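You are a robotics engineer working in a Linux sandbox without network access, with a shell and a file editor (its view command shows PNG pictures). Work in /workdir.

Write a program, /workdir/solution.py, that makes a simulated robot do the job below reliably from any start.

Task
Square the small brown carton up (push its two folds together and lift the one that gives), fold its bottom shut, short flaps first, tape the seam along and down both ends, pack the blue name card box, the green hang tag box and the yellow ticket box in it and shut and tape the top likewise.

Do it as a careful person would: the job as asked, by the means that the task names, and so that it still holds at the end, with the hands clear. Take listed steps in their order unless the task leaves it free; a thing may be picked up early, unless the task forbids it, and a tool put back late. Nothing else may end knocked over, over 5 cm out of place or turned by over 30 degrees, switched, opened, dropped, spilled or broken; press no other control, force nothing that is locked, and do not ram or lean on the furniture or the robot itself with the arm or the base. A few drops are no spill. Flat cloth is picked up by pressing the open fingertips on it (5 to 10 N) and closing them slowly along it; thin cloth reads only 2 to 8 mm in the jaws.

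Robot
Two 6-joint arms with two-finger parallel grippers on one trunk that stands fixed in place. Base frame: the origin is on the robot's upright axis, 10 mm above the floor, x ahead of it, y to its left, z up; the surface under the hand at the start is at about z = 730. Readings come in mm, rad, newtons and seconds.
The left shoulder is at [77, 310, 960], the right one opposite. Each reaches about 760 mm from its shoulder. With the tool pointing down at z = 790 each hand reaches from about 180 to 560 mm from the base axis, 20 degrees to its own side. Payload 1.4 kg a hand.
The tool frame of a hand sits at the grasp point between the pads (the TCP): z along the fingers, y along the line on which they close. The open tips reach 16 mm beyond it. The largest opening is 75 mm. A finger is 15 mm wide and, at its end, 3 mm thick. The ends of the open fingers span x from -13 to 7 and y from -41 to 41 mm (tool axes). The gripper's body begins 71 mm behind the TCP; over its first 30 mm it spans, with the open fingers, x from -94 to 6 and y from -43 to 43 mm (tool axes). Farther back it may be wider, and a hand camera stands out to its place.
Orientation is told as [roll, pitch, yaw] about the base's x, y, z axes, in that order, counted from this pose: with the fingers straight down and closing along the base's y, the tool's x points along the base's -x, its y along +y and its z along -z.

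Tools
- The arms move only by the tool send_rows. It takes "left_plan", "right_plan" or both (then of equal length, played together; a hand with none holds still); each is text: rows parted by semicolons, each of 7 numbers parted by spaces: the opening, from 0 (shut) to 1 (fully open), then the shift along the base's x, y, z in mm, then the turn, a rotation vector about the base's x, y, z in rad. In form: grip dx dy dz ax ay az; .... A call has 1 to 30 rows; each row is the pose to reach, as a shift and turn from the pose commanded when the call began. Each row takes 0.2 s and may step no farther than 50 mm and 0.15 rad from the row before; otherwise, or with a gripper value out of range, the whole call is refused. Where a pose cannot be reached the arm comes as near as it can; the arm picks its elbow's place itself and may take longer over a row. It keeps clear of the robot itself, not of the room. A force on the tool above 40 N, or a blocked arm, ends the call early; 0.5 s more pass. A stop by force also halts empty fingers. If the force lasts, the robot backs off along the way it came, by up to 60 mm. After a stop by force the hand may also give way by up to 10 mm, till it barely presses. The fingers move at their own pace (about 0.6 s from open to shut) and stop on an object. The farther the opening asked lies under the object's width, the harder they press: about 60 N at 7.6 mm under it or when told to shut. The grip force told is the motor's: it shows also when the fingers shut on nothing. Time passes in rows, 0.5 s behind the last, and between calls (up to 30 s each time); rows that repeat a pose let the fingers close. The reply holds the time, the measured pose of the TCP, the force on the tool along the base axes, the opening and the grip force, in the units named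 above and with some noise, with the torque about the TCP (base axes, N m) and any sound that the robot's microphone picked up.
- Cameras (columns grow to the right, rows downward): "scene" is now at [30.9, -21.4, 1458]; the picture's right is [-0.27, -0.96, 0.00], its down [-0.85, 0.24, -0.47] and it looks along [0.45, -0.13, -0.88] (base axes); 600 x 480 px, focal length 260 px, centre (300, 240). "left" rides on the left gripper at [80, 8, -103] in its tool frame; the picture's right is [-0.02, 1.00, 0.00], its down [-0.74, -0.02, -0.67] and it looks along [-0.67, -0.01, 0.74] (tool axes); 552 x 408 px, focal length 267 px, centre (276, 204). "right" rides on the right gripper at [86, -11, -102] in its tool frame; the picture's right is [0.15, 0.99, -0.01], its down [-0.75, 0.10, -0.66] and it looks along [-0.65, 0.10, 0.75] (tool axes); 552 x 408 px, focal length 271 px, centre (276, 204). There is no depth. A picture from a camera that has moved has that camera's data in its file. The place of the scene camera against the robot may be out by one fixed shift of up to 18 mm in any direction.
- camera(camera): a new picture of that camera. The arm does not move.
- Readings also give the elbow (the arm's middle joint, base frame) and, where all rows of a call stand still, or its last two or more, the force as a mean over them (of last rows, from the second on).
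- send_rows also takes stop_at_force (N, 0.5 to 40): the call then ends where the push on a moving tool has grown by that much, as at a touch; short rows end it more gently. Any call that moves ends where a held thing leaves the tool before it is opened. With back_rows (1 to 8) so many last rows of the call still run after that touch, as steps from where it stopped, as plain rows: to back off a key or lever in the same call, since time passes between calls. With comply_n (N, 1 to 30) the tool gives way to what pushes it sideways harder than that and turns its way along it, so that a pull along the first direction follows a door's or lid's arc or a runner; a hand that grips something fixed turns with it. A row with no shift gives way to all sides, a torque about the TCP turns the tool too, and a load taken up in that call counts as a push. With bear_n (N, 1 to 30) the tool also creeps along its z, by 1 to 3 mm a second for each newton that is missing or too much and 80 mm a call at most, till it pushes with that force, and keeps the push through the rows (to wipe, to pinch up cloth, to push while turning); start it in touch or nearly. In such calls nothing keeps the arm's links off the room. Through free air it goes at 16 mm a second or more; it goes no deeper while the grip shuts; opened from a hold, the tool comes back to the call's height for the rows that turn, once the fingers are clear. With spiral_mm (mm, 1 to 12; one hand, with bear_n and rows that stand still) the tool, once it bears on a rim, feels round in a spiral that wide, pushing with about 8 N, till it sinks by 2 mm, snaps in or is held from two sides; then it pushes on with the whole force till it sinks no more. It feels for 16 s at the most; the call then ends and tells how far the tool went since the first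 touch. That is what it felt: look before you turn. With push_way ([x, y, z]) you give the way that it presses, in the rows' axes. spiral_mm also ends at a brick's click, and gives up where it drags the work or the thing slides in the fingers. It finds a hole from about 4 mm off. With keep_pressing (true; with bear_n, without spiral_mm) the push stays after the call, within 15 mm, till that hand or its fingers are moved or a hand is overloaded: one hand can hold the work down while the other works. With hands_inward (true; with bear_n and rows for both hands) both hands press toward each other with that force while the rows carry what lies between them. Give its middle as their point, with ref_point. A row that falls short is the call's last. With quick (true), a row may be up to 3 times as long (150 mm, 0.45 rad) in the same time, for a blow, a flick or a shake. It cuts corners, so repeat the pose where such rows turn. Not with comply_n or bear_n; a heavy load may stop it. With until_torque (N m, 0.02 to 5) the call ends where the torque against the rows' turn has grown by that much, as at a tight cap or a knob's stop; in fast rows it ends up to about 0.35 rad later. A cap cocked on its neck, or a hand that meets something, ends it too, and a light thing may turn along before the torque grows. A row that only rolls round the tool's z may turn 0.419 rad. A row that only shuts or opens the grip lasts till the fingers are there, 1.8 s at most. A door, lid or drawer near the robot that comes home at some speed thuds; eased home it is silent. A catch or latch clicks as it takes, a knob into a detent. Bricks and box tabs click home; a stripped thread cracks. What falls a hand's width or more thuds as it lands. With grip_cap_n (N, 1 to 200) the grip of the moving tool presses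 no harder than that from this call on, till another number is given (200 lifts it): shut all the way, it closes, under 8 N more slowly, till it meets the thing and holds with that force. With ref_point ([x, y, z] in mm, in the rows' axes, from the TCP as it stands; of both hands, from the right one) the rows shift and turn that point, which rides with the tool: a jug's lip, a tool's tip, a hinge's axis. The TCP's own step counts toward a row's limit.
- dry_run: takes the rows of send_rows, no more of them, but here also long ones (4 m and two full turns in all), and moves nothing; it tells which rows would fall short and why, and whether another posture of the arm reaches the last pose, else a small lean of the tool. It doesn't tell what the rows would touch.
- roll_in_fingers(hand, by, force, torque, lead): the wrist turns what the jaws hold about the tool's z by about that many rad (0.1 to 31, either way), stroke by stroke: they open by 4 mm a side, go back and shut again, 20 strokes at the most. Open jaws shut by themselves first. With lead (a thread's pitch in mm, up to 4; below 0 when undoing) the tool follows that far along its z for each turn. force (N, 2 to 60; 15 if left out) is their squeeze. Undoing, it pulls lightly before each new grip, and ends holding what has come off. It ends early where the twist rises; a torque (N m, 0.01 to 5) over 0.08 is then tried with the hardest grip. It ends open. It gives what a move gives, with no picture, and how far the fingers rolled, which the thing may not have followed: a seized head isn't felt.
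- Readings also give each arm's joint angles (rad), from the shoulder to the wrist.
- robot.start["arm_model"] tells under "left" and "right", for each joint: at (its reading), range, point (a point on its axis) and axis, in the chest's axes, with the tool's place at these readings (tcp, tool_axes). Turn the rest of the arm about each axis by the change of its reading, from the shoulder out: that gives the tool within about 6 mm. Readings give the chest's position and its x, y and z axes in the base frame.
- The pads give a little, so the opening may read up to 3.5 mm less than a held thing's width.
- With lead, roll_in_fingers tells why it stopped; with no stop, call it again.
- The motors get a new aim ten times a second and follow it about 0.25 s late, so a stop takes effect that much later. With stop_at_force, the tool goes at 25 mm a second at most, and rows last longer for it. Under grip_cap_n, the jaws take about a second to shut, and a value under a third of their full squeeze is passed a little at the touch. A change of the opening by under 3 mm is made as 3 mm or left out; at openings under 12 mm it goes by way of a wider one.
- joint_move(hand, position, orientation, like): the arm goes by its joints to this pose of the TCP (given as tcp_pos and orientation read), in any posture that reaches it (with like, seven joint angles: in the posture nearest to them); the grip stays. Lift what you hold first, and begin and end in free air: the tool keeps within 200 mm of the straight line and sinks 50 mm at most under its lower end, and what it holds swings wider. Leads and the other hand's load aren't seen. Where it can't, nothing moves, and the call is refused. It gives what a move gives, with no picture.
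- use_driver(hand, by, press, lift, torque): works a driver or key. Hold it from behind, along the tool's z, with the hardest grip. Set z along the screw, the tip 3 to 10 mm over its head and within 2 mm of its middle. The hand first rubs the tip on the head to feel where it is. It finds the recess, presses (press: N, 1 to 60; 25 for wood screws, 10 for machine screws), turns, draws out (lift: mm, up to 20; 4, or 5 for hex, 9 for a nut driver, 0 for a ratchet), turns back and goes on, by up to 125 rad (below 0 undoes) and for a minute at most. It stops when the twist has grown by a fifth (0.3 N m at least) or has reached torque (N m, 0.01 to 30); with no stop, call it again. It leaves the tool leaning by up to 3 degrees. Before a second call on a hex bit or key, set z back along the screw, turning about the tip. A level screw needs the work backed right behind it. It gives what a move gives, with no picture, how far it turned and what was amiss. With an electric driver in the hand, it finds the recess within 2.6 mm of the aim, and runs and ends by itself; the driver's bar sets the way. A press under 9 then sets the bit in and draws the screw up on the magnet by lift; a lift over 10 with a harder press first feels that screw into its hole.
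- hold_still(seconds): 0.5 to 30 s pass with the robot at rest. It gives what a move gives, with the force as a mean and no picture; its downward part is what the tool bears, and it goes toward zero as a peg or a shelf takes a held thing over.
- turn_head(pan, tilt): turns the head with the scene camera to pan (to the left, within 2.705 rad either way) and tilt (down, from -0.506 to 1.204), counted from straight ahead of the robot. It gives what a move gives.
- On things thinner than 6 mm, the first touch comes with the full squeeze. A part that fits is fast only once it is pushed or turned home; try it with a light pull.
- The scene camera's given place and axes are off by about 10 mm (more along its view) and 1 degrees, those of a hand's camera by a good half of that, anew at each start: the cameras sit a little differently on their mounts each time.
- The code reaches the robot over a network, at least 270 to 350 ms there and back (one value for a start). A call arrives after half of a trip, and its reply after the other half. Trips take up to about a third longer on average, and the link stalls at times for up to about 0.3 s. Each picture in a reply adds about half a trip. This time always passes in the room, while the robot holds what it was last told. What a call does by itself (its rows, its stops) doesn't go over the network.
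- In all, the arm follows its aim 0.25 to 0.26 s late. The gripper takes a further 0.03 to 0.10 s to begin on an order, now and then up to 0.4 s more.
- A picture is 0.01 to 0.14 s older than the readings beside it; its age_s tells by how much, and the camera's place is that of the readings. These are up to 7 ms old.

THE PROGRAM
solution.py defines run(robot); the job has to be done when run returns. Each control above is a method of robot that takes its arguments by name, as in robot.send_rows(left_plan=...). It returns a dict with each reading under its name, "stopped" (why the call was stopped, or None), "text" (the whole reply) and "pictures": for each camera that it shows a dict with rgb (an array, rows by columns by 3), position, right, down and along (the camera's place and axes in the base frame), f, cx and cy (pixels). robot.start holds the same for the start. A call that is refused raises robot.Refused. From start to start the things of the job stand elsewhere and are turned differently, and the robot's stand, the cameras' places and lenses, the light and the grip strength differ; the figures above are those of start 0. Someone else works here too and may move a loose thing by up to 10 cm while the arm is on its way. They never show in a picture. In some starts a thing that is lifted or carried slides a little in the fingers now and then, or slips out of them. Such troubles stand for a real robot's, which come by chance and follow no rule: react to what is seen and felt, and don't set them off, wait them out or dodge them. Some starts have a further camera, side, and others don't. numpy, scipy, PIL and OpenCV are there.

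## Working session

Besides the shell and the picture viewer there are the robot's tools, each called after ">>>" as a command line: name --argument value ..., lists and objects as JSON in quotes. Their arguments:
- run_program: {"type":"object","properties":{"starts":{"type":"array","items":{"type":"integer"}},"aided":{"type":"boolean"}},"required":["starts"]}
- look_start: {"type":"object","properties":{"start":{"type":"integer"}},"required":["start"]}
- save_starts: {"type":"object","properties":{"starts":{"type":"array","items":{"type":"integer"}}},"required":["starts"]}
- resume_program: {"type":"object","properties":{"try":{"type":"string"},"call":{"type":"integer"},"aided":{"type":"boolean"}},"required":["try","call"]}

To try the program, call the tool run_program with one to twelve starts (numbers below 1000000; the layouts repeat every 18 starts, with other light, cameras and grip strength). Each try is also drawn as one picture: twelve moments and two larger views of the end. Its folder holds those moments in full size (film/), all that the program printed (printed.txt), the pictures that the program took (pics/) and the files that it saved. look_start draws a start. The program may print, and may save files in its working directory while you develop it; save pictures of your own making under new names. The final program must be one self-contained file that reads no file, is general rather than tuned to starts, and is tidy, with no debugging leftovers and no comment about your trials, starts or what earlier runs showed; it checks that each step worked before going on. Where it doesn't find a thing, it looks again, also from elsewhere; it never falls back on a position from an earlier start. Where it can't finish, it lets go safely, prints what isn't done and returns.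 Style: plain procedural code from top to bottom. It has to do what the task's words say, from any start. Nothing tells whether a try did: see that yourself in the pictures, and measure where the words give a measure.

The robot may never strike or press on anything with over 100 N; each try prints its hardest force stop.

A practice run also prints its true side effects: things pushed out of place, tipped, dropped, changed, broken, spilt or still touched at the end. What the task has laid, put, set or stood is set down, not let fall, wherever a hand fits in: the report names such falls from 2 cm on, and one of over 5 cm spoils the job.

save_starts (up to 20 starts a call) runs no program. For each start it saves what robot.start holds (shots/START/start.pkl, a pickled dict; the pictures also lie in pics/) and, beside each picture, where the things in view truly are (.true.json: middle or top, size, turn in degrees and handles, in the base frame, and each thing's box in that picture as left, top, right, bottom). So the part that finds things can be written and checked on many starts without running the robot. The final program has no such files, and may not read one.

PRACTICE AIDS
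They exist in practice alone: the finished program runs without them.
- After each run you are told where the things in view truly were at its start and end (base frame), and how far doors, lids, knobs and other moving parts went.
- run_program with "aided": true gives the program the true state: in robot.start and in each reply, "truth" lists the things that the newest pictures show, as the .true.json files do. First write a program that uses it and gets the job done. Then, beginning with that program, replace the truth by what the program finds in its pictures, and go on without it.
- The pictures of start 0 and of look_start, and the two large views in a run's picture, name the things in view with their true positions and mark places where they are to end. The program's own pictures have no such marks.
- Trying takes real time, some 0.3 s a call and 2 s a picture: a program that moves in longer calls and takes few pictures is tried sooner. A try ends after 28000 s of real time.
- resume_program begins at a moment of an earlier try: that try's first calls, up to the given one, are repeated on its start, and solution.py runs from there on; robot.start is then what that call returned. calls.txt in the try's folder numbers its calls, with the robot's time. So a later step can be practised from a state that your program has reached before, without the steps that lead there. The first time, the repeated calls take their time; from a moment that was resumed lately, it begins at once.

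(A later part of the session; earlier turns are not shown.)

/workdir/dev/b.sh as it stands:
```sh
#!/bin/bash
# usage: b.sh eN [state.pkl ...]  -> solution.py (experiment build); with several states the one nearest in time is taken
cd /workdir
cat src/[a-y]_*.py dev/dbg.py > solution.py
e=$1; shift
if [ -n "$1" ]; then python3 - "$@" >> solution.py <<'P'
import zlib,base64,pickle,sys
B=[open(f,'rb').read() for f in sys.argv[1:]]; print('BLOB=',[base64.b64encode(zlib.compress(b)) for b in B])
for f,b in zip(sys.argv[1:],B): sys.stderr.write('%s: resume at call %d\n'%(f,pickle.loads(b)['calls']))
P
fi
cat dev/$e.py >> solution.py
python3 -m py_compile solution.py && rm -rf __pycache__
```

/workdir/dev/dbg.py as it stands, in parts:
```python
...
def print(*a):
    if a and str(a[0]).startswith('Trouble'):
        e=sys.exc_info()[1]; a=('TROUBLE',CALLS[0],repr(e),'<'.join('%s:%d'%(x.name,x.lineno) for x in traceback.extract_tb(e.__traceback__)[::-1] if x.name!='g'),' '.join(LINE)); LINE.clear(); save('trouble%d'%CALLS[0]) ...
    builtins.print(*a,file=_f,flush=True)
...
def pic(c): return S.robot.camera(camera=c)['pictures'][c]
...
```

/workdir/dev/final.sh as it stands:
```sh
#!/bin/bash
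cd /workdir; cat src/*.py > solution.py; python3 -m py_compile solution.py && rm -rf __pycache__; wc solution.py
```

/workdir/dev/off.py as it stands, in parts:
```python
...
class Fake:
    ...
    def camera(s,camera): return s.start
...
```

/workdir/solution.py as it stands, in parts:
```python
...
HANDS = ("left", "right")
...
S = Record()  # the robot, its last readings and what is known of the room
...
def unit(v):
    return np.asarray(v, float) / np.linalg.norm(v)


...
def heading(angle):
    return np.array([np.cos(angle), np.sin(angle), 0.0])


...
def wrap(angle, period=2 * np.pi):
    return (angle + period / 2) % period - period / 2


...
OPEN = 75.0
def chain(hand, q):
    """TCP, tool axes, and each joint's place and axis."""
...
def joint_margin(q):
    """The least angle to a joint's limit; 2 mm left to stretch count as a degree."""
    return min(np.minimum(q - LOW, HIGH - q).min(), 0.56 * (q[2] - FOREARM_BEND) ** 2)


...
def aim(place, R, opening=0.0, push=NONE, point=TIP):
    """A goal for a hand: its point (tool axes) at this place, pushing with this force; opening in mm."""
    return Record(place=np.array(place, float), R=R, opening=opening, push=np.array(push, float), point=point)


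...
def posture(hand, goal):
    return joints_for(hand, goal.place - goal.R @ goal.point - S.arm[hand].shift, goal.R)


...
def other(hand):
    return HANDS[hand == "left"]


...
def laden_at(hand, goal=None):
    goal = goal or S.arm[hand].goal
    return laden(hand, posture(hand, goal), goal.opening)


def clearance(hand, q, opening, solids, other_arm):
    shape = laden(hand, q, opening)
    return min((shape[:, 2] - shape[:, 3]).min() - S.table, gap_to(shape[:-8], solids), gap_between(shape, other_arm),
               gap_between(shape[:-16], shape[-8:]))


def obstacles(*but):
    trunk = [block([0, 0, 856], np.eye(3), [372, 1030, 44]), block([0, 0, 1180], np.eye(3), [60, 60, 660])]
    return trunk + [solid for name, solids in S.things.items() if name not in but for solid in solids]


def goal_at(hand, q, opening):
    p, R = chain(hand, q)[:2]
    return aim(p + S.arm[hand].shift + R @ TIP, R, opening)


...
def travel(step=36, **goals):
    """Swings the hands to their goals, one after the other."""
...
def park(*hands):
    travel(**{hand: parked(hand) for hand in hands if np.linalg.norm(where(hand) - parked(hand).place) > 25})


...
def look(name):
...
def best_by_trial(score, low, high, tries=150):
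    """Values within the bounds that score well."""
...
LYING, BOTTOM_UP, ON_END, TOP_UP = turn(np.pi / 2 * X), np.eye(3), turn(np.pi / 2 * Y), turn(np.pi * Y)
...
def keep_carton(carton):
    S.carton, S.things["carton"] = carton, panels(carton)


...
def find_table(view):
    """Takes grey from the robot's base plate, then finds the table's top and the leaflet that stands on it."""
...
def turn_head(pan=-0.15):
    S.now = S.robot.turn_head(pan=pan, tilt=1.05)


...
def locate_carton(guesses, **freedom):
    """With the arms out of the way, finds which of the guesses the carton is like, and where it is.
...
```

```bash
cd /workdir; cat dev/ends.py; cat dev/dbg.py
```

```text
def main(robot):
    S.table=741; turn_head(); v=look('scene'); find_table(v)
    keep_carton(Record(place=np.array([435.,40,0]),yaw=-0.12,shear=np.pi/2,stance=TOP_UP,flaps=np.full((2,4),np.pi/2),taped={0,1}))
    c=locate_carton([S.carton]); place,yaw=c.place,wrap(c.yaw,np.pi)
    u=heading(yaw); ims=[]
    for sgn in (1,-1):
        t=place+sgn*113*u+(S.table+78)*Z; solids=obstacles(); oa=laden_at('right')
        def goal(v):
            R=chain('left',[-0.5,0,np.pi/2,*v[:3]])[1]; d=unit(R@S.camera['left'].axes@[v[3],v[4],1]); return aim(t-v[5]*d,R,OPEN,point=S.camera['left'].place),d
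        def score(v):
            g,d=goal(v); q=posture('left',g); return min(0,joint_margin(q)-0.1)*10+min(0,clearance('left',q,OPEN,solids,oa)-30)/10-sgn*d@u+min(0,-d[2]-0.5)*2
        v=best_by_trial(score,[0,-1.4,-2,-.7,-.5,130],[2.6,1.4,2,.7,-.1,260]); g,d=goal(v)
        travel(left=goal_at('left',posture('left',g),OPEN)); w=look('left'); side=cross(Z,u)
        c,share=refit_carton([w],S.carton,leeway(),(25,18,12,8,5,3,2)); a=heading(c.yaw); t=c.place+sgn*113.5*a+(S.table+98)*Z; print(share,c.place-place)
        for o,b,n in ((t-sgn*125*a,sgn*a,125),(t,-Z,110)):
            A,B=np.meshgrid(np.arange(0,n,.5),np.arange(-80,80,.5)); im=sample(w.rgb,project(w,o+A[...,None]*b+B[...,None]*cross(Z,a))); ims.append(im*170/np.percentile(im,95))
    cv2.imwrite('ends.png',np.clip(np.hstack([ims[1][:,::-1],ims[0][:,::-1],ims[2],ims[3]]),0,255).astype(np.uint8)[...,::-1])
_learn=learn_cameras
def learn_cameras():
    S.now=dict(S.now,pictures={h:pic(h) for h in HANDS}); _learn()

# ---- debug layer (development only)
import builtins, pickle, copy, sys, time as _time
np.set_printoptions(precision=2,suppress=True,linewidth=200)
_f=open('out.txt','w'); VERB=[0]; CALLS=[0]
import traceback
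def print(*a):
    if a and str(a[0]).startswith('Trouble'):
        e=sys.exc_info()[1]; a=('TROUBLE',CALLS[0],repr(e),'<'.join('%s:%d'%(x.name,x.lineno) for x in traceback.extract_tb(e.__traceback__)[::-1] if x.name!='g'),' '.join(LINE)); LINE.clear(); save('trouble%d'%CALLS[0]); pic('scene')
    builtins.print(*a,file=_f,flush=True)
def I(v): return '['+' '.join('%.0f'%x for x in np.ravel(v))+']'
class Spy:
    def __init__(s,r): s.r=r; s.start=r.start; s.Refused=r.Refused; s.truth=r.start.get('truth')
    def __getattr__(s,n):
        def f(**k):
            try: o=getattr(s.r,n)(**k)
            except s.Refused as e: print('REFUSED',n,e); raise
            finally: CALLS[0]+=1
            s.truth=o.get('truth',s.truth)
            if n=='joint_move': print('RELAX',CALLS[0],k['hand'],caller())
            return o
        return f
def caller():
    f=sys._getframe(2); o=[]
    while f and len(o)<2:
        if f.f_code.co_name not in('move','play','<module>','g','<genexpr>','relax','go'): o.append(f.f_code.co_name)
        f=f.f_back
    return '<'.join(o)
def things():
    T=S.robot.truth; return (T['things'] if isinstance(T,dict) else T) or []
def truth(name):
    for t in things():
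        if t['name']==name: return t
def pic(c): return S.robot.camera(camera=c)['pictures'][c]
def state():
    o=[]
    for t in things():
        n=t['name']
        if 'now' in t and 'carton' in n:
            if abs(t['now'])>1.5 and n[-4:]=='flap' and not (abs(t['now']-90)<1.5 and 'bottom' in n and S.carton.taped): o.append(''.join(w[0] for w in n.split()[3:5])+'=%.0f'%t['now'])
            elif n.endswith('back wall'): o.append('sh=%.0f'%(180-t['now']))
            elif n.endswith('left wall'): o.append('sh=%.0f'%t['now'])
        elif n=='small brown carton': o.append('C%s y%.0f t%.0f'%(I(t['centre']),t['yaw'],t['tilt']))
    return ' '.join(sorted(set(o)))
def angles(tag='',*cams):
    for c in cams if S.robot.truth else (): pic(c)
    print('##',CALLS[0],tag,state())
def hook(name,after=None,before=None):
    f=globals()[name]
    def g(*a,**k):
        if before: before(*a,**k)
        r=f(*a,**k)
        if after: after(r,*a,**k)
        return r
    globals()[name]=g
def _(ok,paths,**o):
    ex=[l for l in S.last_text.split('\n') if not l.startswith(('left_','right_','time_s','chest','head','left joints','right joints')) and 'stops so far' not in l and l.strip('heard: ip,')]
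    if not ok or ex: print('NOTE',CALLS[0],caller(),[x.replace('approached as far as the arm can','').replace('the commanded pose is now the measured one','').replace('(the readings are from after the stop)','') for x in ex],*[I(joints_for(h,*S.arm[h].command)/DEG) for h in paths if not ok])
    for h,p in paths.items():
        g=p[-1]; m=[np.minimum(q-LOW,HIGH-q) for q in (posture(h,x)-S.arm[h].offset for x in p)]; m=np.min(m,0)
        if m.min()<0.01: print('LIMIT',CALLS[0],caller(),h,I(m/DEG))
        if VERB[0]: print('  ',CALLS[0],h[0],I(g.place),'err',(where(h,g.point)-g.place).round(1),'F',I(felt(h)))
hook('play',_)
def save(tag):
    pickle.dump({k:v for k,v in vars(S).items() if k not in('robot',)}|{'calls':CALLS[0]},open('state_%s.pkl'%tag,'wb'))
def restore(robot,blob):
    import base64,zlib
    D=[pickle.loads(zlib.decompress(base64.b64decode(b))) for b in blob]; t=robot.hold_still(seconds=0.5)['time_s'] if len(D)>1 else 0
    d=min(D,key=lambda d: abs(t-2-d['now']['time_s'])); CALLS[0]+=d.pop('calls'); vars(S).update(d); S.robot=robot; S.heard=""
    [vars(c).setdefault('cast',1) for c in S.camera.values()]; vars(S).setdefault('lifted',{'tape gun'} if getattr(S,'gun_moved',0) else set()); vars(S).setdefault('maybe_table',(S.inland>0)|(S.inland>-60)&(MAP[...,0]<225)); vars(S).setdefault('gun_yaw',getattr(S,'gun_home',S.gun)[2]); [vars(a).setdefault('unsure',False) for a in S.arm.values()]; vars(S).__setitem__('doubted',[]); vars(S).setdefault('grip',TAPING_GRIP); vars(S).setdefault('first_seat',None); vars(S.arm['left']).setdefault('widths',(45,68)); vars(S.arm['right']).setdefault('widths',(15,28))
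    [setattr(S,k,np.r_[d[k],0][:4]) for k in ('gun','gun_home') if k in d]
    if isinstance(getattr(S,'taping',0),Record): S.taping.swivel=0; S.taping=[S.taping,choose_taping_place(98)]
def steps(first=None,last=99):
    for i,(n,f) in list(enumerate(STEPS))[getattr(S,'step',0) if first is None else first:last+1]:
        S.step=i; save('%02d'%i); print('STEP',i,n,'call',CALLS[0],'t',S.now['time_s'],'cpu %.0f'%_time.process_time())
        if not carry_out(n,f): raise Failed(n)
    S.step=i+1; save('%02d'%S.step); print('DONE','call',CALLS[0],'t',S.now['time_s'])
def run(robot):
    import traceback
    robot=Spy(robot); _s=robot.send_rows
    def send_rows(**k): o=_s(**k); S.last_text=o['text']; return o
    robot.send_rows=send_rows
    try:
        if 'BLOB' in globals(): restore(robot,BLOB)
        else: wake(robot); learn_cameras(); expect_room()
        main(robot)
    except Exception as e:
        print('FAILED',CALLS[0],repr(e),'<'.join('%s:%d'%(x.name,x.lineno) for x in traceback.extract_tb(e.__traceback__)[::-1] if x.name!='g')); save('crash')
        for c in ('scene','left','right'): pic(c)
        angles('crash '+' '.join(LINE))
_easiest=easiest
def easiest(hand,plans,*t):
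    plans=list(plans); p=_easiest(hand,plans,*t); e=ease(hand,p,obstacles(*t))
    if e<8: print('   easiest',caller(),hand,'%.0f'%e)
    return p
def snap(tag,v,c):
    im=cv2.resize(v.rgb.astype(np.uint8),None,fx=2,fy=2,interpolation=cv2.INTER_CUBIC)
    for s in panels(c):
        for p in project(v,corners(s)): cv2.circle(im,tuple(np.round(p*2+.5).astype(int)),1,(255,0,0),-1)
    x,y=(2*project(v,c.place+(S.table+100)*Z)).astype(int)
    cv2.imwrite('see_%03d_%s.png'%(CALLS[0],tag),im[max(0,y-170):y+170,max(0,x-220):x+220,::-1])
SEEN={}
hook('look',lambda v,n: SEEN.__setitem__(n,v))
def stance_name(c): return [n for n in ('LYING','BOTTOM_UP','ON_END','TOP_UP') if np.allclose(globals()[n],c.stance)]
def _(c,*a,**k):
    print('SEE',CALLS[0],*stance_name(c),I(c.place[:2]),'yaw %.0f sh %.0f'%(c.yaw/DEG,c.shear/DEG),'%.2f'%refit_carton([SEEN['scene']],c,radii=(2,))[1],I(c.flaps[upper_end()]/DEG) if 'flaps' in k else '','|',state()); snap('c',SEEN['scene'],c)
hook('locate_carton',_)
hook('inspect_carton',lambda v,h: print('INSPECT',I(S.carton.place[:2]),I(carton_values(S.carton)[2:]/DEG),'|',state(),inside()))
def inside():
    c=truth('small brown carton inside')
    if not c: return ''
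    a=heading(wrap(c['yaw']*DEG+np.pi/2,np.pi)); A=np.c_[a,cross(Z,a),Z]; o=np.array(c.get('centre',c.get('top')))
    return ' '.join('%s%s y%.0f t%.0f'%(n[0],I((t['centre']-o)@A),wrap(t['yaw']-c['yaw'],180),t['tilt']) for n in BOX_COLOURS for t in [truth(n)] if t and n not in S.things)
SHARE=[0]
hook('fit',lambda r,*a,**k: SHARE.__setitem__(0,r[1]))
def _(ok,v,n,rough):
    t=truth(n); k=S.things.get(n); p,y=(S.gun[:2],S.gun[2]) if ok and n=='tape gun' else (k[0].middle[:2],bearing(k[0].R[:,0])) if ok else (rough[:2],rough[2]) if rough is not None else (np.zeros(2),0)
    t=t or truth('red '+n)
    if v.name!='scene' or not ok: print('  meas',CALLS[0],v.name[0],n.split()[0],'ok' if ok else 'NO','%.2f'%SHARE[0],I(p),'%.0f'%(y/DEG),*(['off',I(p-t['centre'][:2]),'%.0f'%wrap(y/DEG-t['yaw'],180),'t%.0f'%t['tilt']] if t else []))
hook('measure',_)
hook('calibrate',lambda r,*a: print('CAL %.2f'%r,'table %.1f'%S.table,*[I(S.arm[h].offset/DEG*10)+I(S.arm[h].shift) for h in HANDS]))
hook('choose_taping_place',lambda s,h: print('T',I(s.place[:2]),I([s.yaw/DEG,s.swivel/DEG])))
hook('drag_box',before=lambda n,s: print('DRAG',CALLS[0],n,I(S.things[n][0].middle[:2]),I(s.middle[:2])))
hook('take_box',lambda r,n,g: print('TAKE',CALLS[0],n.split()[0],r,S.now['left_width']))
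hook('pick_gun',lambda r,g: (print('GUN',CALLS[0],g,S.now['right_width']),save('gun%d'%S.step)))
hook('seen_inside',lambda r,v,n: print('INSIDE',n,r))
for _n in ('search','sweep_box','swing_gun','haul_gun','lay_gun_flat','spread_long_flaps','tip_on_end','raise_fold','carry_carton','bend_long_flap'): hook(_n,before=lambda *a,n=_n: print(n.upper(),CALLS[0]))
def _(r,paths,**k): angles('pushed %s %s'%(r,' '.join(I(where(h,S.arm[h].goal.point)-S.arm[h].goal.place)+I(felt(h)) for h in paths)),'scene')
hook('push_through',_)
hook('hold_long_flaps',lambda r: save('held%d'%S.step))
def felt(hand):
    """force that the tip exerts, from joint deflection (friction not removed)"""
    q=read_joints(hand); L=chain(hand,q); tau=(joints_for(hand,*S.arm[hand].command)-q)*STIFFNESS; p=L[0]+L[1]@S.arm[hand].goal.point
    J=np.array([torques(L,e,p) for e in np.eye(3)]).T; w=1/((FRICTION+LOAD_FRICTION*np.abs(own_weight(L)))*STIFFNESS)
    return np.linalg.lstsq(J*w[:,None],tau*w,rcond=None)[0]
def gun_slip():
    t=truth('red tape gun'); p,R=true_pose('right')
    return I((t['centre']-(p+R@(S.held.roller-S.held.axes@ROLLER)))) if t else ''
LINE=[]
def rep(tag):
    A=np.column_stack([S.seam.way,cross(Z,S.seam.way),Z]); o=S.carton.place+(S.table+SEAM_HEIGHT[upper_end()])*Z
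    LINE.append(tag+','.join('%.0f'%x for x in ((where('right',S.held.roller)-o)@A)[::2])+S.heard.replace('heard: ','').replace(', ','').replace('rip','R').replace('snap','S'))
def flush(tag): print('  '+tag,CALLS[0],' '.join(LINE),'|',state(),gun_slip()); LINE.clear()
hook('roll',lambda r,*t,**k: k.get('force',6)>0 and rep('f' if k.get('force',6)<3 else ''))
hook('cut_tape',lambda r,t: flush('cut'))
hook('land',lambda r,*a: flush('land %s'%r)); hook('tape_top',lambda r,*a: flush('top'))
hook('shut_and_tape',lambda r: S.robot.truth and ends()); STEPS=[(n,globals().get(getattr(f,'__name__',''),f)) for n,f in STEPS]
def ends():
    c=S.carton; u=heading(wrap(c.yaw,np.pi)); h=165 if upper_end()==BOTTOM else 98; ims=[]
    for sgn in (1,-1):
        t=c.place+sgn*113*u+(S.table+h-20)*Z; solids=obstacles(); oa=laden_at('right')
        def goal(v): 
            R=chain('left',[-0.5,0,np.pi/2,*v[:3]])[1]; d=unit(R@S.camera['left'].axes@[v[3],v[4],1]); return aim(t-v[5]*d,R,OPEN,point=S.camera['left'].place),d
        def score(v):
            g,d=goal(v); q=posture('left',g); return min(0,joint_margin(q)-0.1)*10+min(0,clearance('left',q,OPEN,solids,oa)-25)/10-sgn*d@u+min(0,-d[2]-0.5)*2
        v=best_by_trial(score,[0,-1.4,-2,-.8,-.6,130],[2.6,1.4,2,.8,-.1,260]); g,d=goal(v); print(d,score(v))
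        travel(left=goal_at('left',posture('left',g),OPEN)); w=look('left'); side=cross(Z,u)
        for o,a,n in ((t+20*Z-sgn*125*u,sgn*u,125),(t+20*Z,-Z,100)):
            A,B=np.meshgrid(np.arange(0,n,.4),np.arange(-60,60,.4)); im=sample(w.rgb,project(w,o+A[...,None]*a+B[...,None]*side)); ims.append(im*170/np.percentile(im,95))
    cv2.imwrite('ends_%d.png'%CALLS[0],np.clip(np.hstack([ims[1][:,::-1],ims[0][:,::-1],ims[2],ims[3]]),0,255).astype(np.uint8)[...,::-1]); park('left')
def _(r,c,hinge,a):
    v=SEEN['scene']; u=heading(c.yaw); o=carton_with(c,shear=a,place=hinge-(LENGTH-WIDTH*np.cos(a))/2*u); t=carton_with(o,shear=FLAT,stance=turn(-a*WIDTH/(LENGTH+WIDTH)*Y)@LYING)
    print('GIVES',CALLS[0],r,'%.2f %.2f'%(refit_carton([v],o,leeway(0.03))[1],refit_carton([v],t)[1]),'span %.1f'%np.linalg.norm(where('left')-where('right',TIP+[0,-12,0])),'z',I([where('left')[2]-S.table,where('right',TIP+[0,-12,0])[2]-hinge[2]]),state())
hook('fold_gives',_)
hook('check_carton',lambda r: SHARE[0]<0.3 and print('  check',CALLS[0],caller().split('<')[-1],'%.2f'%SHARE[0]))
hook('taped_share',lambda r: print('TAPED %.2f'%r))
def true_rot():
    t=truth('red tape gun')
    if not t: return ''
    G=true_pose('right')[1]@S.held.axes; h=np.array(t['handles'][0])-t['centre']; a=np.zeros(3)
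    def res(a): g=G@turn(a*DEG); return np.r_[wrap(bearing(g[:,0])/DEG-t['yaw'],180)/0.3,(np.arccos(g[2,2])/DEG-t['tilt'])/.3,(g@[-94,-17,0]-h)/.5]
    for _ in range(4): a=a-np.linalg.lstsq(np.column_stack([(res(a+.01*e)-res(a))/.01 for e in np.eye(3)]),res(a),rcond=None)[0]
    return I(a)
FITTED=[0]; hook('gun_in_hand',lambda r,s: FITTED.__setitem__(0,(r,s)))
hook('see_gun_in_hand',lambda r: LINE.append('<%s %s>'%(I(FITTED[0][1]) if FITTED[0][0] is S.held else 'NOSEAT',true_rot())))
hook('pack_box',lambda r,*a: r and print('LAID',r))
```

```bash
cd /workdir && cp solution.py dev/solution_final_136.py && dev/b.sh ends && for s in 214 216 217 218 219 220 221 222 226 230 236 242; do echo -n "$s "; tail -1 runs/136_start$s/calls.txt; done; ls -d runs/13[1-6]* | head -8
```

```text
214 655 1621.0 s send_rows
216 654 1624.7 s send_rows
217 683 1755.4 s send_rows
218 627 1610.9 s send_rows
219 704 1770.7 s send_rows
220 672 1693.3 s send_rows
221 674 1643.0 s send_rows
222 692 1681.6 s send_rows
226 778 1964.6 s send_rows
230 809 2076.8 s send_rows
236 705 1755.0 s send_rows
242 650 1628.9 s send_rows
runs/131_start200
runs/133_start200
runs/134_start200
runs/135_start200
runs/136_start214
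runs/136_start216
runs/136_start217
runs/136_start218
```

```bash
cd /workdir && cmp dev/solution_final_136.py runs/136_start214/solution.py && echo backup_ok; tail -5 solution.py | cut -c1-160; ls -d runs/13[7-9]* 2>/dev/null
```

```text
backup_ok
            A,B=np.meshgrid(np.arange(0,n,.5),np.arange(-80,80,.5)); im=sample(w.rgb,project(w,o+A[...,None]*b+B[...,None]*cross(Z,a))); ims.append(im*170/np.pe
    cv2.imwrite('ends.png',np.clip(np.hstack([ims[1][:,::-1],ims[0][:,::-1],ims[2],ims[3]]),0,255).astype(np.uint8)[...,::-1])
_learn=learn_cameras
def learn_cameras():
    S.now=dict(S.now,pictures={h:pic(h) for h in HANDS}); _learn()
```

>>> resume_program --try "136_start226" --call 778

```text
start 226: the program ran to its end; ended at 1986 s after 10 calls; force stops 0; side effects: none; picture: runs/137_start226/film.png
truly, at the start (base frame, mm): blue name card box middle [427.0, 174.0, 753.0], turned -113.0 degrees; small brown carton inside top [425.0, -19.0, 808.0], turned 164.0 degrees; green hang tag box middle [230.0, 212.0, 753.0], turned 32.0 degrees; yellow ticket box middle [344.0, 302.0, 753.0], turned -26.0 degrees; small brown carton back top flap middle [258.0, -98.0, 745.0], turned to 0.0 degrees (shut 90.0, open 0.0); small brown carton back wall middle [280.0, -19.0, 745.0], turned to 178.0 degrees (shut 90.0, open 0.0); small brown carton front top flap middle [393.0, -135.0, 737.0], turned to 0.0 degrees (shut 90.0, open 0.0); small brown carton left top flap middle [433.0, -142.0, 743.0], turned to 0.0 degrees (shut 90.0, open 0.0); small brown carton left wall middle [453.0, -68.0, 743.0], turned to 2.0 degrees (shut 90.0, open 0.0); small brown carton back bottom flap middle [302.0, 59.0, 745.0], turned to 0.0 degrees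 (shut 90.0, open 0.0); small brown carton front bottom flap middle [437.0, 21.0, 737.0], turned to 0.0 degrees (shut 90.0, open 0.0); small brown carton left bottom flap middle [474.0, 7.0, 743.0], turned to 0.0 degrees (shut 90.0, open 0.0); leaflet middle [693.0, 11.0, 868.0], turned -83.0 degrees
truly, at the end (base frame, mm): small brown carton middle [446.0, -5.0, 782.0], turned -30.0 degrees; small brown carton left top flap middle [345.0, -30.0, 824.0], turned to 90.2 degrees (shut 90.0, open 0.0); small brown carton left wall middle [314.0, -13.0, 782.0], turned to 89.1 degrees (shut 90.0, open 0.0); small brown carton front top flap middle [428.0, -36.0, 828.0], turned to 90.4 degrees (shut 90.0, open 0.0); small brown carton back top flap middle [394.0, -100.0, 828.0], turned to 90.3 degrees (shut 90.0, open 0.0); small brown carton back wall middle [377.0, -131.0, 782.0], turned to 90.9 degrees (shut 90.0, open 0.0); red tape gun middle [457.0, -446.0, 764.0], turned -60.0 degrees; leaflet middle [693.0, 11.0, 868.0], turned -83.0 degrees
truly, parts that move: small brown carton back top flap turns from 90 (shut) to 0 (open) degrees: 0 at the start, -1.6 to 90.4 on the way, 90.3 at the end; small brown carton back wall turns from 90 (shut) to 0 (open) degrees: 178 at the start, 45 to 178 on the way, 90.9 at the end; small brown carton front top flap turns from 90 (shut) to 0 (open) degrees: 0 at the start, -2.5 to 90.4 on the way, 90.4 at the end; small brown carton left top flap turns from 90 (shut) to 0 (open) degrees: 0 at the start, -1.9 to 156 on the way, 90.2 at the end; small brown carton left wall turns from 90 (shut) to 0 (open) degrees: 2 at the start, 2 to 135 on the way, 89.1 at the end; small brown carton back bottom flap turns from 90 (shut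) to 0 (open) degrees: 0 at the start, -2.9 to 90.4 on the way, 90 at the end; small brown carton front bottom flap turns from 90 (shut) to 0 (open) degrees: 0 at the start, -3.1 to 90.4 on the way, 90 at the end; small brown carton left bottom flap turns from 90 (shut) to 0 (open) degrees: 0 at the start, 0 to 158.4 on the way, 89.7 at the end
```

```bash
cd /workdir; cat runs/137_start226/out.txt; ls runs/137_start226 runs/137_start226/pics
```

```text
SEE 5 TOP_UP [434 -72] yaw -30 sh 90 0.63  | 
0.38461538461538464 [ 8.24 15.2   0.  ]
0.211864406779661 [-5.66 13.42  0.  ]
runs/137_start226:
calls.txt
ends.png
film
film.png
out.txt
pics
printed.txt
see_005_c.png
solution.py

runs/137_start226/pics:
842_left.json
842_left.png
843_right.json
843_right.png
845_scene.json
845_scene.png
846_scene.json
846_scene.png
849_left.json
849_left.png
851_left.json
851_left.png
```

View /workdir/runs/137_start226/ends.png

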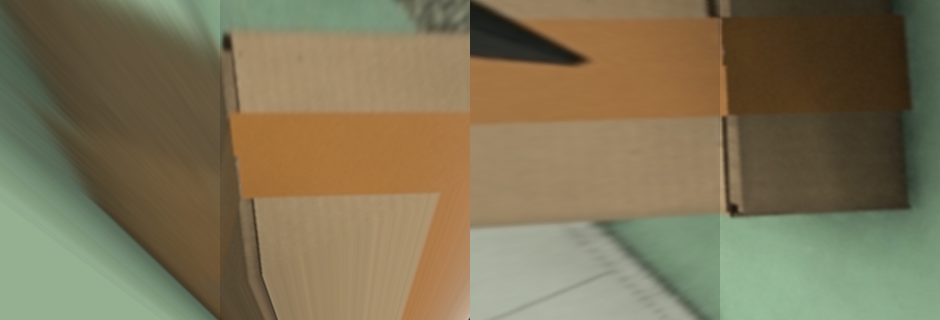

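```bash
cd /workdir && cat > dev/ends2.py <<'E'
def main(robot):
    S.table=741; turn_head(); v=look('scene'); find_table(v)
    keep_carton(Record(place=np.array([435.,40,0]),yaw=-0.12,shear=np.pi/2,stance=TOP_UP,flaps=np.full((2,4),np.pi/2),taped={0,1}))
    c=locate_carton([S.carton]); place,yaw=c.place,wrap(c.yaw,np.pi)
    u=heading(yaw); ims=[]
    for sgn in (1,-1):
        t=place+sgn*113*u+(S.table+55)*Z; solids=obstacles(); best=[]
        for hand,s in (('left',1),('right',-1)):
            oa=laden_at(other(hand))
            def goal(v):
                R=chain(hand,[-0.5*s,0,np.pi/2,*v[:3]])[1]; d=unit(R@S.camera[hand].axes@[v[3],v[4],1]); return aim(t-v[5]*d,R,OPEN,point=S.camera[hand].place),d
            def score(v):
                g,d=goal(v); q=posture(hand,g); return min(0,joint_margin(q)-0.1)*10+min(0,clearance(hand,q,OPEN,solids,oa)-25)/10-sgn*d@u+min(0,-d[2]-0.4)*2
            v=best_by_trial(score,[0,-1.4,-2,-.6,-.4,130],[2.6,1.4,2,.6,-.1,330]); best.append((score(v),hand,goal(v)[0]))
        print([(round(b[0],2),b[1]) for b in best]); _,hand,g=max(best,key=lambda b:b[0])
        travel(**{hand:goal_at(hand,posture(hand,g),OPEN)}); w=look(hand); ims.append(255*np.clip(w.rgb/np.percentile(w.rgb,97),0,1)**0.7); park(hand)
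    cv2.imwrite('ends.png',np.hstack(ims).astype(np.uint8)[...,::-1])
_learn=learn_cameras
def learn_cameras():
    S.now=dict(S.now,pictures={h:pic(h) for h in HANDS}); _learn()
E
dev/b.sh ends2; sed -n 619,634p solution.py; sed -n 1179,1184p solution.py; sed -n 858,889p solution.py
```

```text
def best_by_trial(score, low, high, tries=150):
    """Values within the bounds that score well."""
    chance, found = np.random.default_rng(0), []
    for values in sorted(chance.uniform(low, high, (tries, len(low))), key=score)[-3:]:
        best = score(values)
        for size in np.linspace(0.12, 0.01, tries):
            trial = np.clip(values + chance.normal(0, size * np.subtract(high, low)), low, high)
            best, values = max((best, values), (score(trial), trial), key=lambda pair: pair[0])
        found.append(values)
    return max(found, key=score)

# ---------------------------------------------------------------- fitting outlines to pictures

CORNERS = np.array([[a, b, c] for a in (-1, 1) for b in (-1, 1) for c in (-1, 1)], float)
TIP_CORNER = TIP + [3, 0, 0]
EDGES = [(axis, np.insert([a, b], axis, 0.0)) for axis in range(3) for a in (-1.0, 1.0) for b in (-1.0, 1.0)]
def expect_room():
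    """Till they are seen, the arms keep clear of where the table and its leaflet may be."""
    S.table, S.lifted, S.doubted = 740.0, set(), []
    S.things = {"leaflet": [block([720, -200, 870], np.eye(3), [200, 900, 270])]}


def find_table(view):
    """Takes grey from the robot's base plate, then finds the table's top and the leaflet that stands on it."""
    plate = np.array([[[x, y, 866] for x in (90, 110, 130) for y in (-130, -90, 60, 100)]], float)
    S.grey = np.median(sample(view.rgb, project(view, plate))[0], 0)
    S.grey /= S.grey[1]
    top = top_view(view, S.table)
    parts, count = ndimage.label(ndimage.binary_opening(is_table(top), iterations=3))
    if not count:
        raise Failed("the table is not seen")
    sizes = np.bincount(parts.ravel())[1:]
    green = np.isin(parts, 1 + np.flatnonzero(sizes > 0.08 * sizes.max()))
    hull = cv2.convexHull(np.argwhere(green)[:, ::-1].astype(np.int32))
    inside = cv2.fillConvexPoly(np.zeros(green.shape, np.uint8), hull, 1)
    S.inland = CELL * ndimage.distance_transform_edt(inside)
    S.maybe_table = ndimage.binary_dilation(inside, iterations=24, mask=ndimage.binary_dilation(~top.seen, iterations=3))
    paper = top.seen & (top.red > -0.06) & (S.inland > 0)
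    white = paper & (top.red < 0.09) & (np.abs(top.blue) < 0.14) & (top.light > 0.85 * np.median(top.light[green]))
    score, foot, yaw = best_place([(white, patch(0, 22, -210, 210), 250),
                                   (-1.0 * white, patch(-25, 0, -210, 210), 250),
                                   (paper - 1.0 * is_table(top), patch(0, 110, -210, 210), 250)],
                                  np.arange(-40, 41, 2) * DEG, MAP[..., 0] > 450)
    if score < 0.25:
        raise Failed("the leaflet is not seen")
    R = turn(yaw * Z)
    slant = R @ turn(LEAFLET_LEAN * Y)
    foot[2] = S.table
    S.things["leaflet"] = [block(foot + slant @ [10, 0, 145], slant, [30, 440, 290]),
                           block(foot + R @ [145, 0, 130], R, [100, 440, 260])]


LEAFLET_LEAN = 20 * DEG
```

>>> resume_program --try "136_start226" --call 778

```text
start 226: the program ran to its end; ended at 1994 s after 13 calls; force stops 0; side effects: none; picture: runs/138_start226/film.png
truly, at the start (base frame, mm): blue name card box middle [427.0, 174.0, 753.0], turned -113.0 degrees; small brown carton inside top [425.0, -19.0, 808.0], turned 164.0 degrees; green hang tag box middle [230.0, 212.0, 753.0], turned 32.0 degrees; yellow ticket box middle [344.0, 302.0, 753.0], turned -26.0 degrees; small brown carton back top flap middle [258.0, -98.0, 745.0], turned to 0.0 degrees (shut 90.0, open 0.0); small brown carton back wall middle [280.0, -19.0, 745.0], turned to 178.0 degrees (shut 90.0, open 0.0); small brown carton front top flap middle [393.0, -135.0, 737.0], turned to 0.0 degrees (shut 90.0, open 0.0); small brown carton left top flap middle [433.0, -142.0, 743.0], turned to 0.0 degrees (shut 90.0, open 0.0); small brown carton left wall middle [453.0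, -68.0, 743.0], turned to 2.0 degrees (shut 90.0, open 0.0); small brown carton back bottom flap middle [302.0, 59.0, 745.0], turned to 0.0 degrees (shut 90.0, open 0.0); small brown carton front bottom flap middle [437.0, 21.0, 737.0], turned to 0.0 degrees (shut 90.0, open 0.0); small brown carton left bottom flap middle [474.0, 7.0, 743.0], turned to 0.0 degrees (shut 90.0, open 0.0); leaflet middle [693.0, 11.0, 868.0], turned -83.0 degrees
truly, at the end (base frame, mm): small brown carton middle [446.0, -5.0, 782.0], turned -30.0 degrees; red tape gun middle [457.0, -446.0, 764.0], turned -60.0 degrees
truly, parts that move: small brown carton back top flap turns from 90 (shut) to 0 (open) degrees: 0 at the start, 0 to 90.3 on the way, 90.3 at the end; small brown carton back wall turns from 90 (shut) to 0 (open) degrees: 178 at the start, 90.9 to 178 on the way, 90.9 at the end; small brown carton front top flap turns from 90 (shut) to 0 (open) degrees: 0 at the start, 0 to 90.4 on the way, 90.4 at the end; small brown carton left top flap turns from 90 (shut) to 0 (open) degrees: 0 at the start, 0 to 90.2 on the way, 90.2 at the end; small brown carton left wall turns from 90 (shut) to 0 (open) degrees: 2 at the start, 2 to 89.1 on the way, 89.1 at the end; small brown carton back bottom flap turns from 90 (shut) to 0 (open) degrees: 0 at the start, 0 to 0 on the way, 0 at the end; small brown carton front bottom flap turns from 90 (shut) to 0 (open) degrees: 0 at the start, 0 to 90 on the way, 90 at the end; small brown carton left bottom flap turns from 90 (shut) to 0 (open) degrees: 0 at the start, 0 to 0 on the way, 0 at the end
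```

```bash
cd /workdir; cat runs/138_start226/out.txt
```

```text
SEE 5 TOP_UP [434 -72] yaw -30 sh 90 0.63  | 
[(np.float64(0.2), 'left'), (np.float64(0.79), 'right')]
[(np.float64(0.92), 'left'), (np.float64(0.92), 'right')]
```

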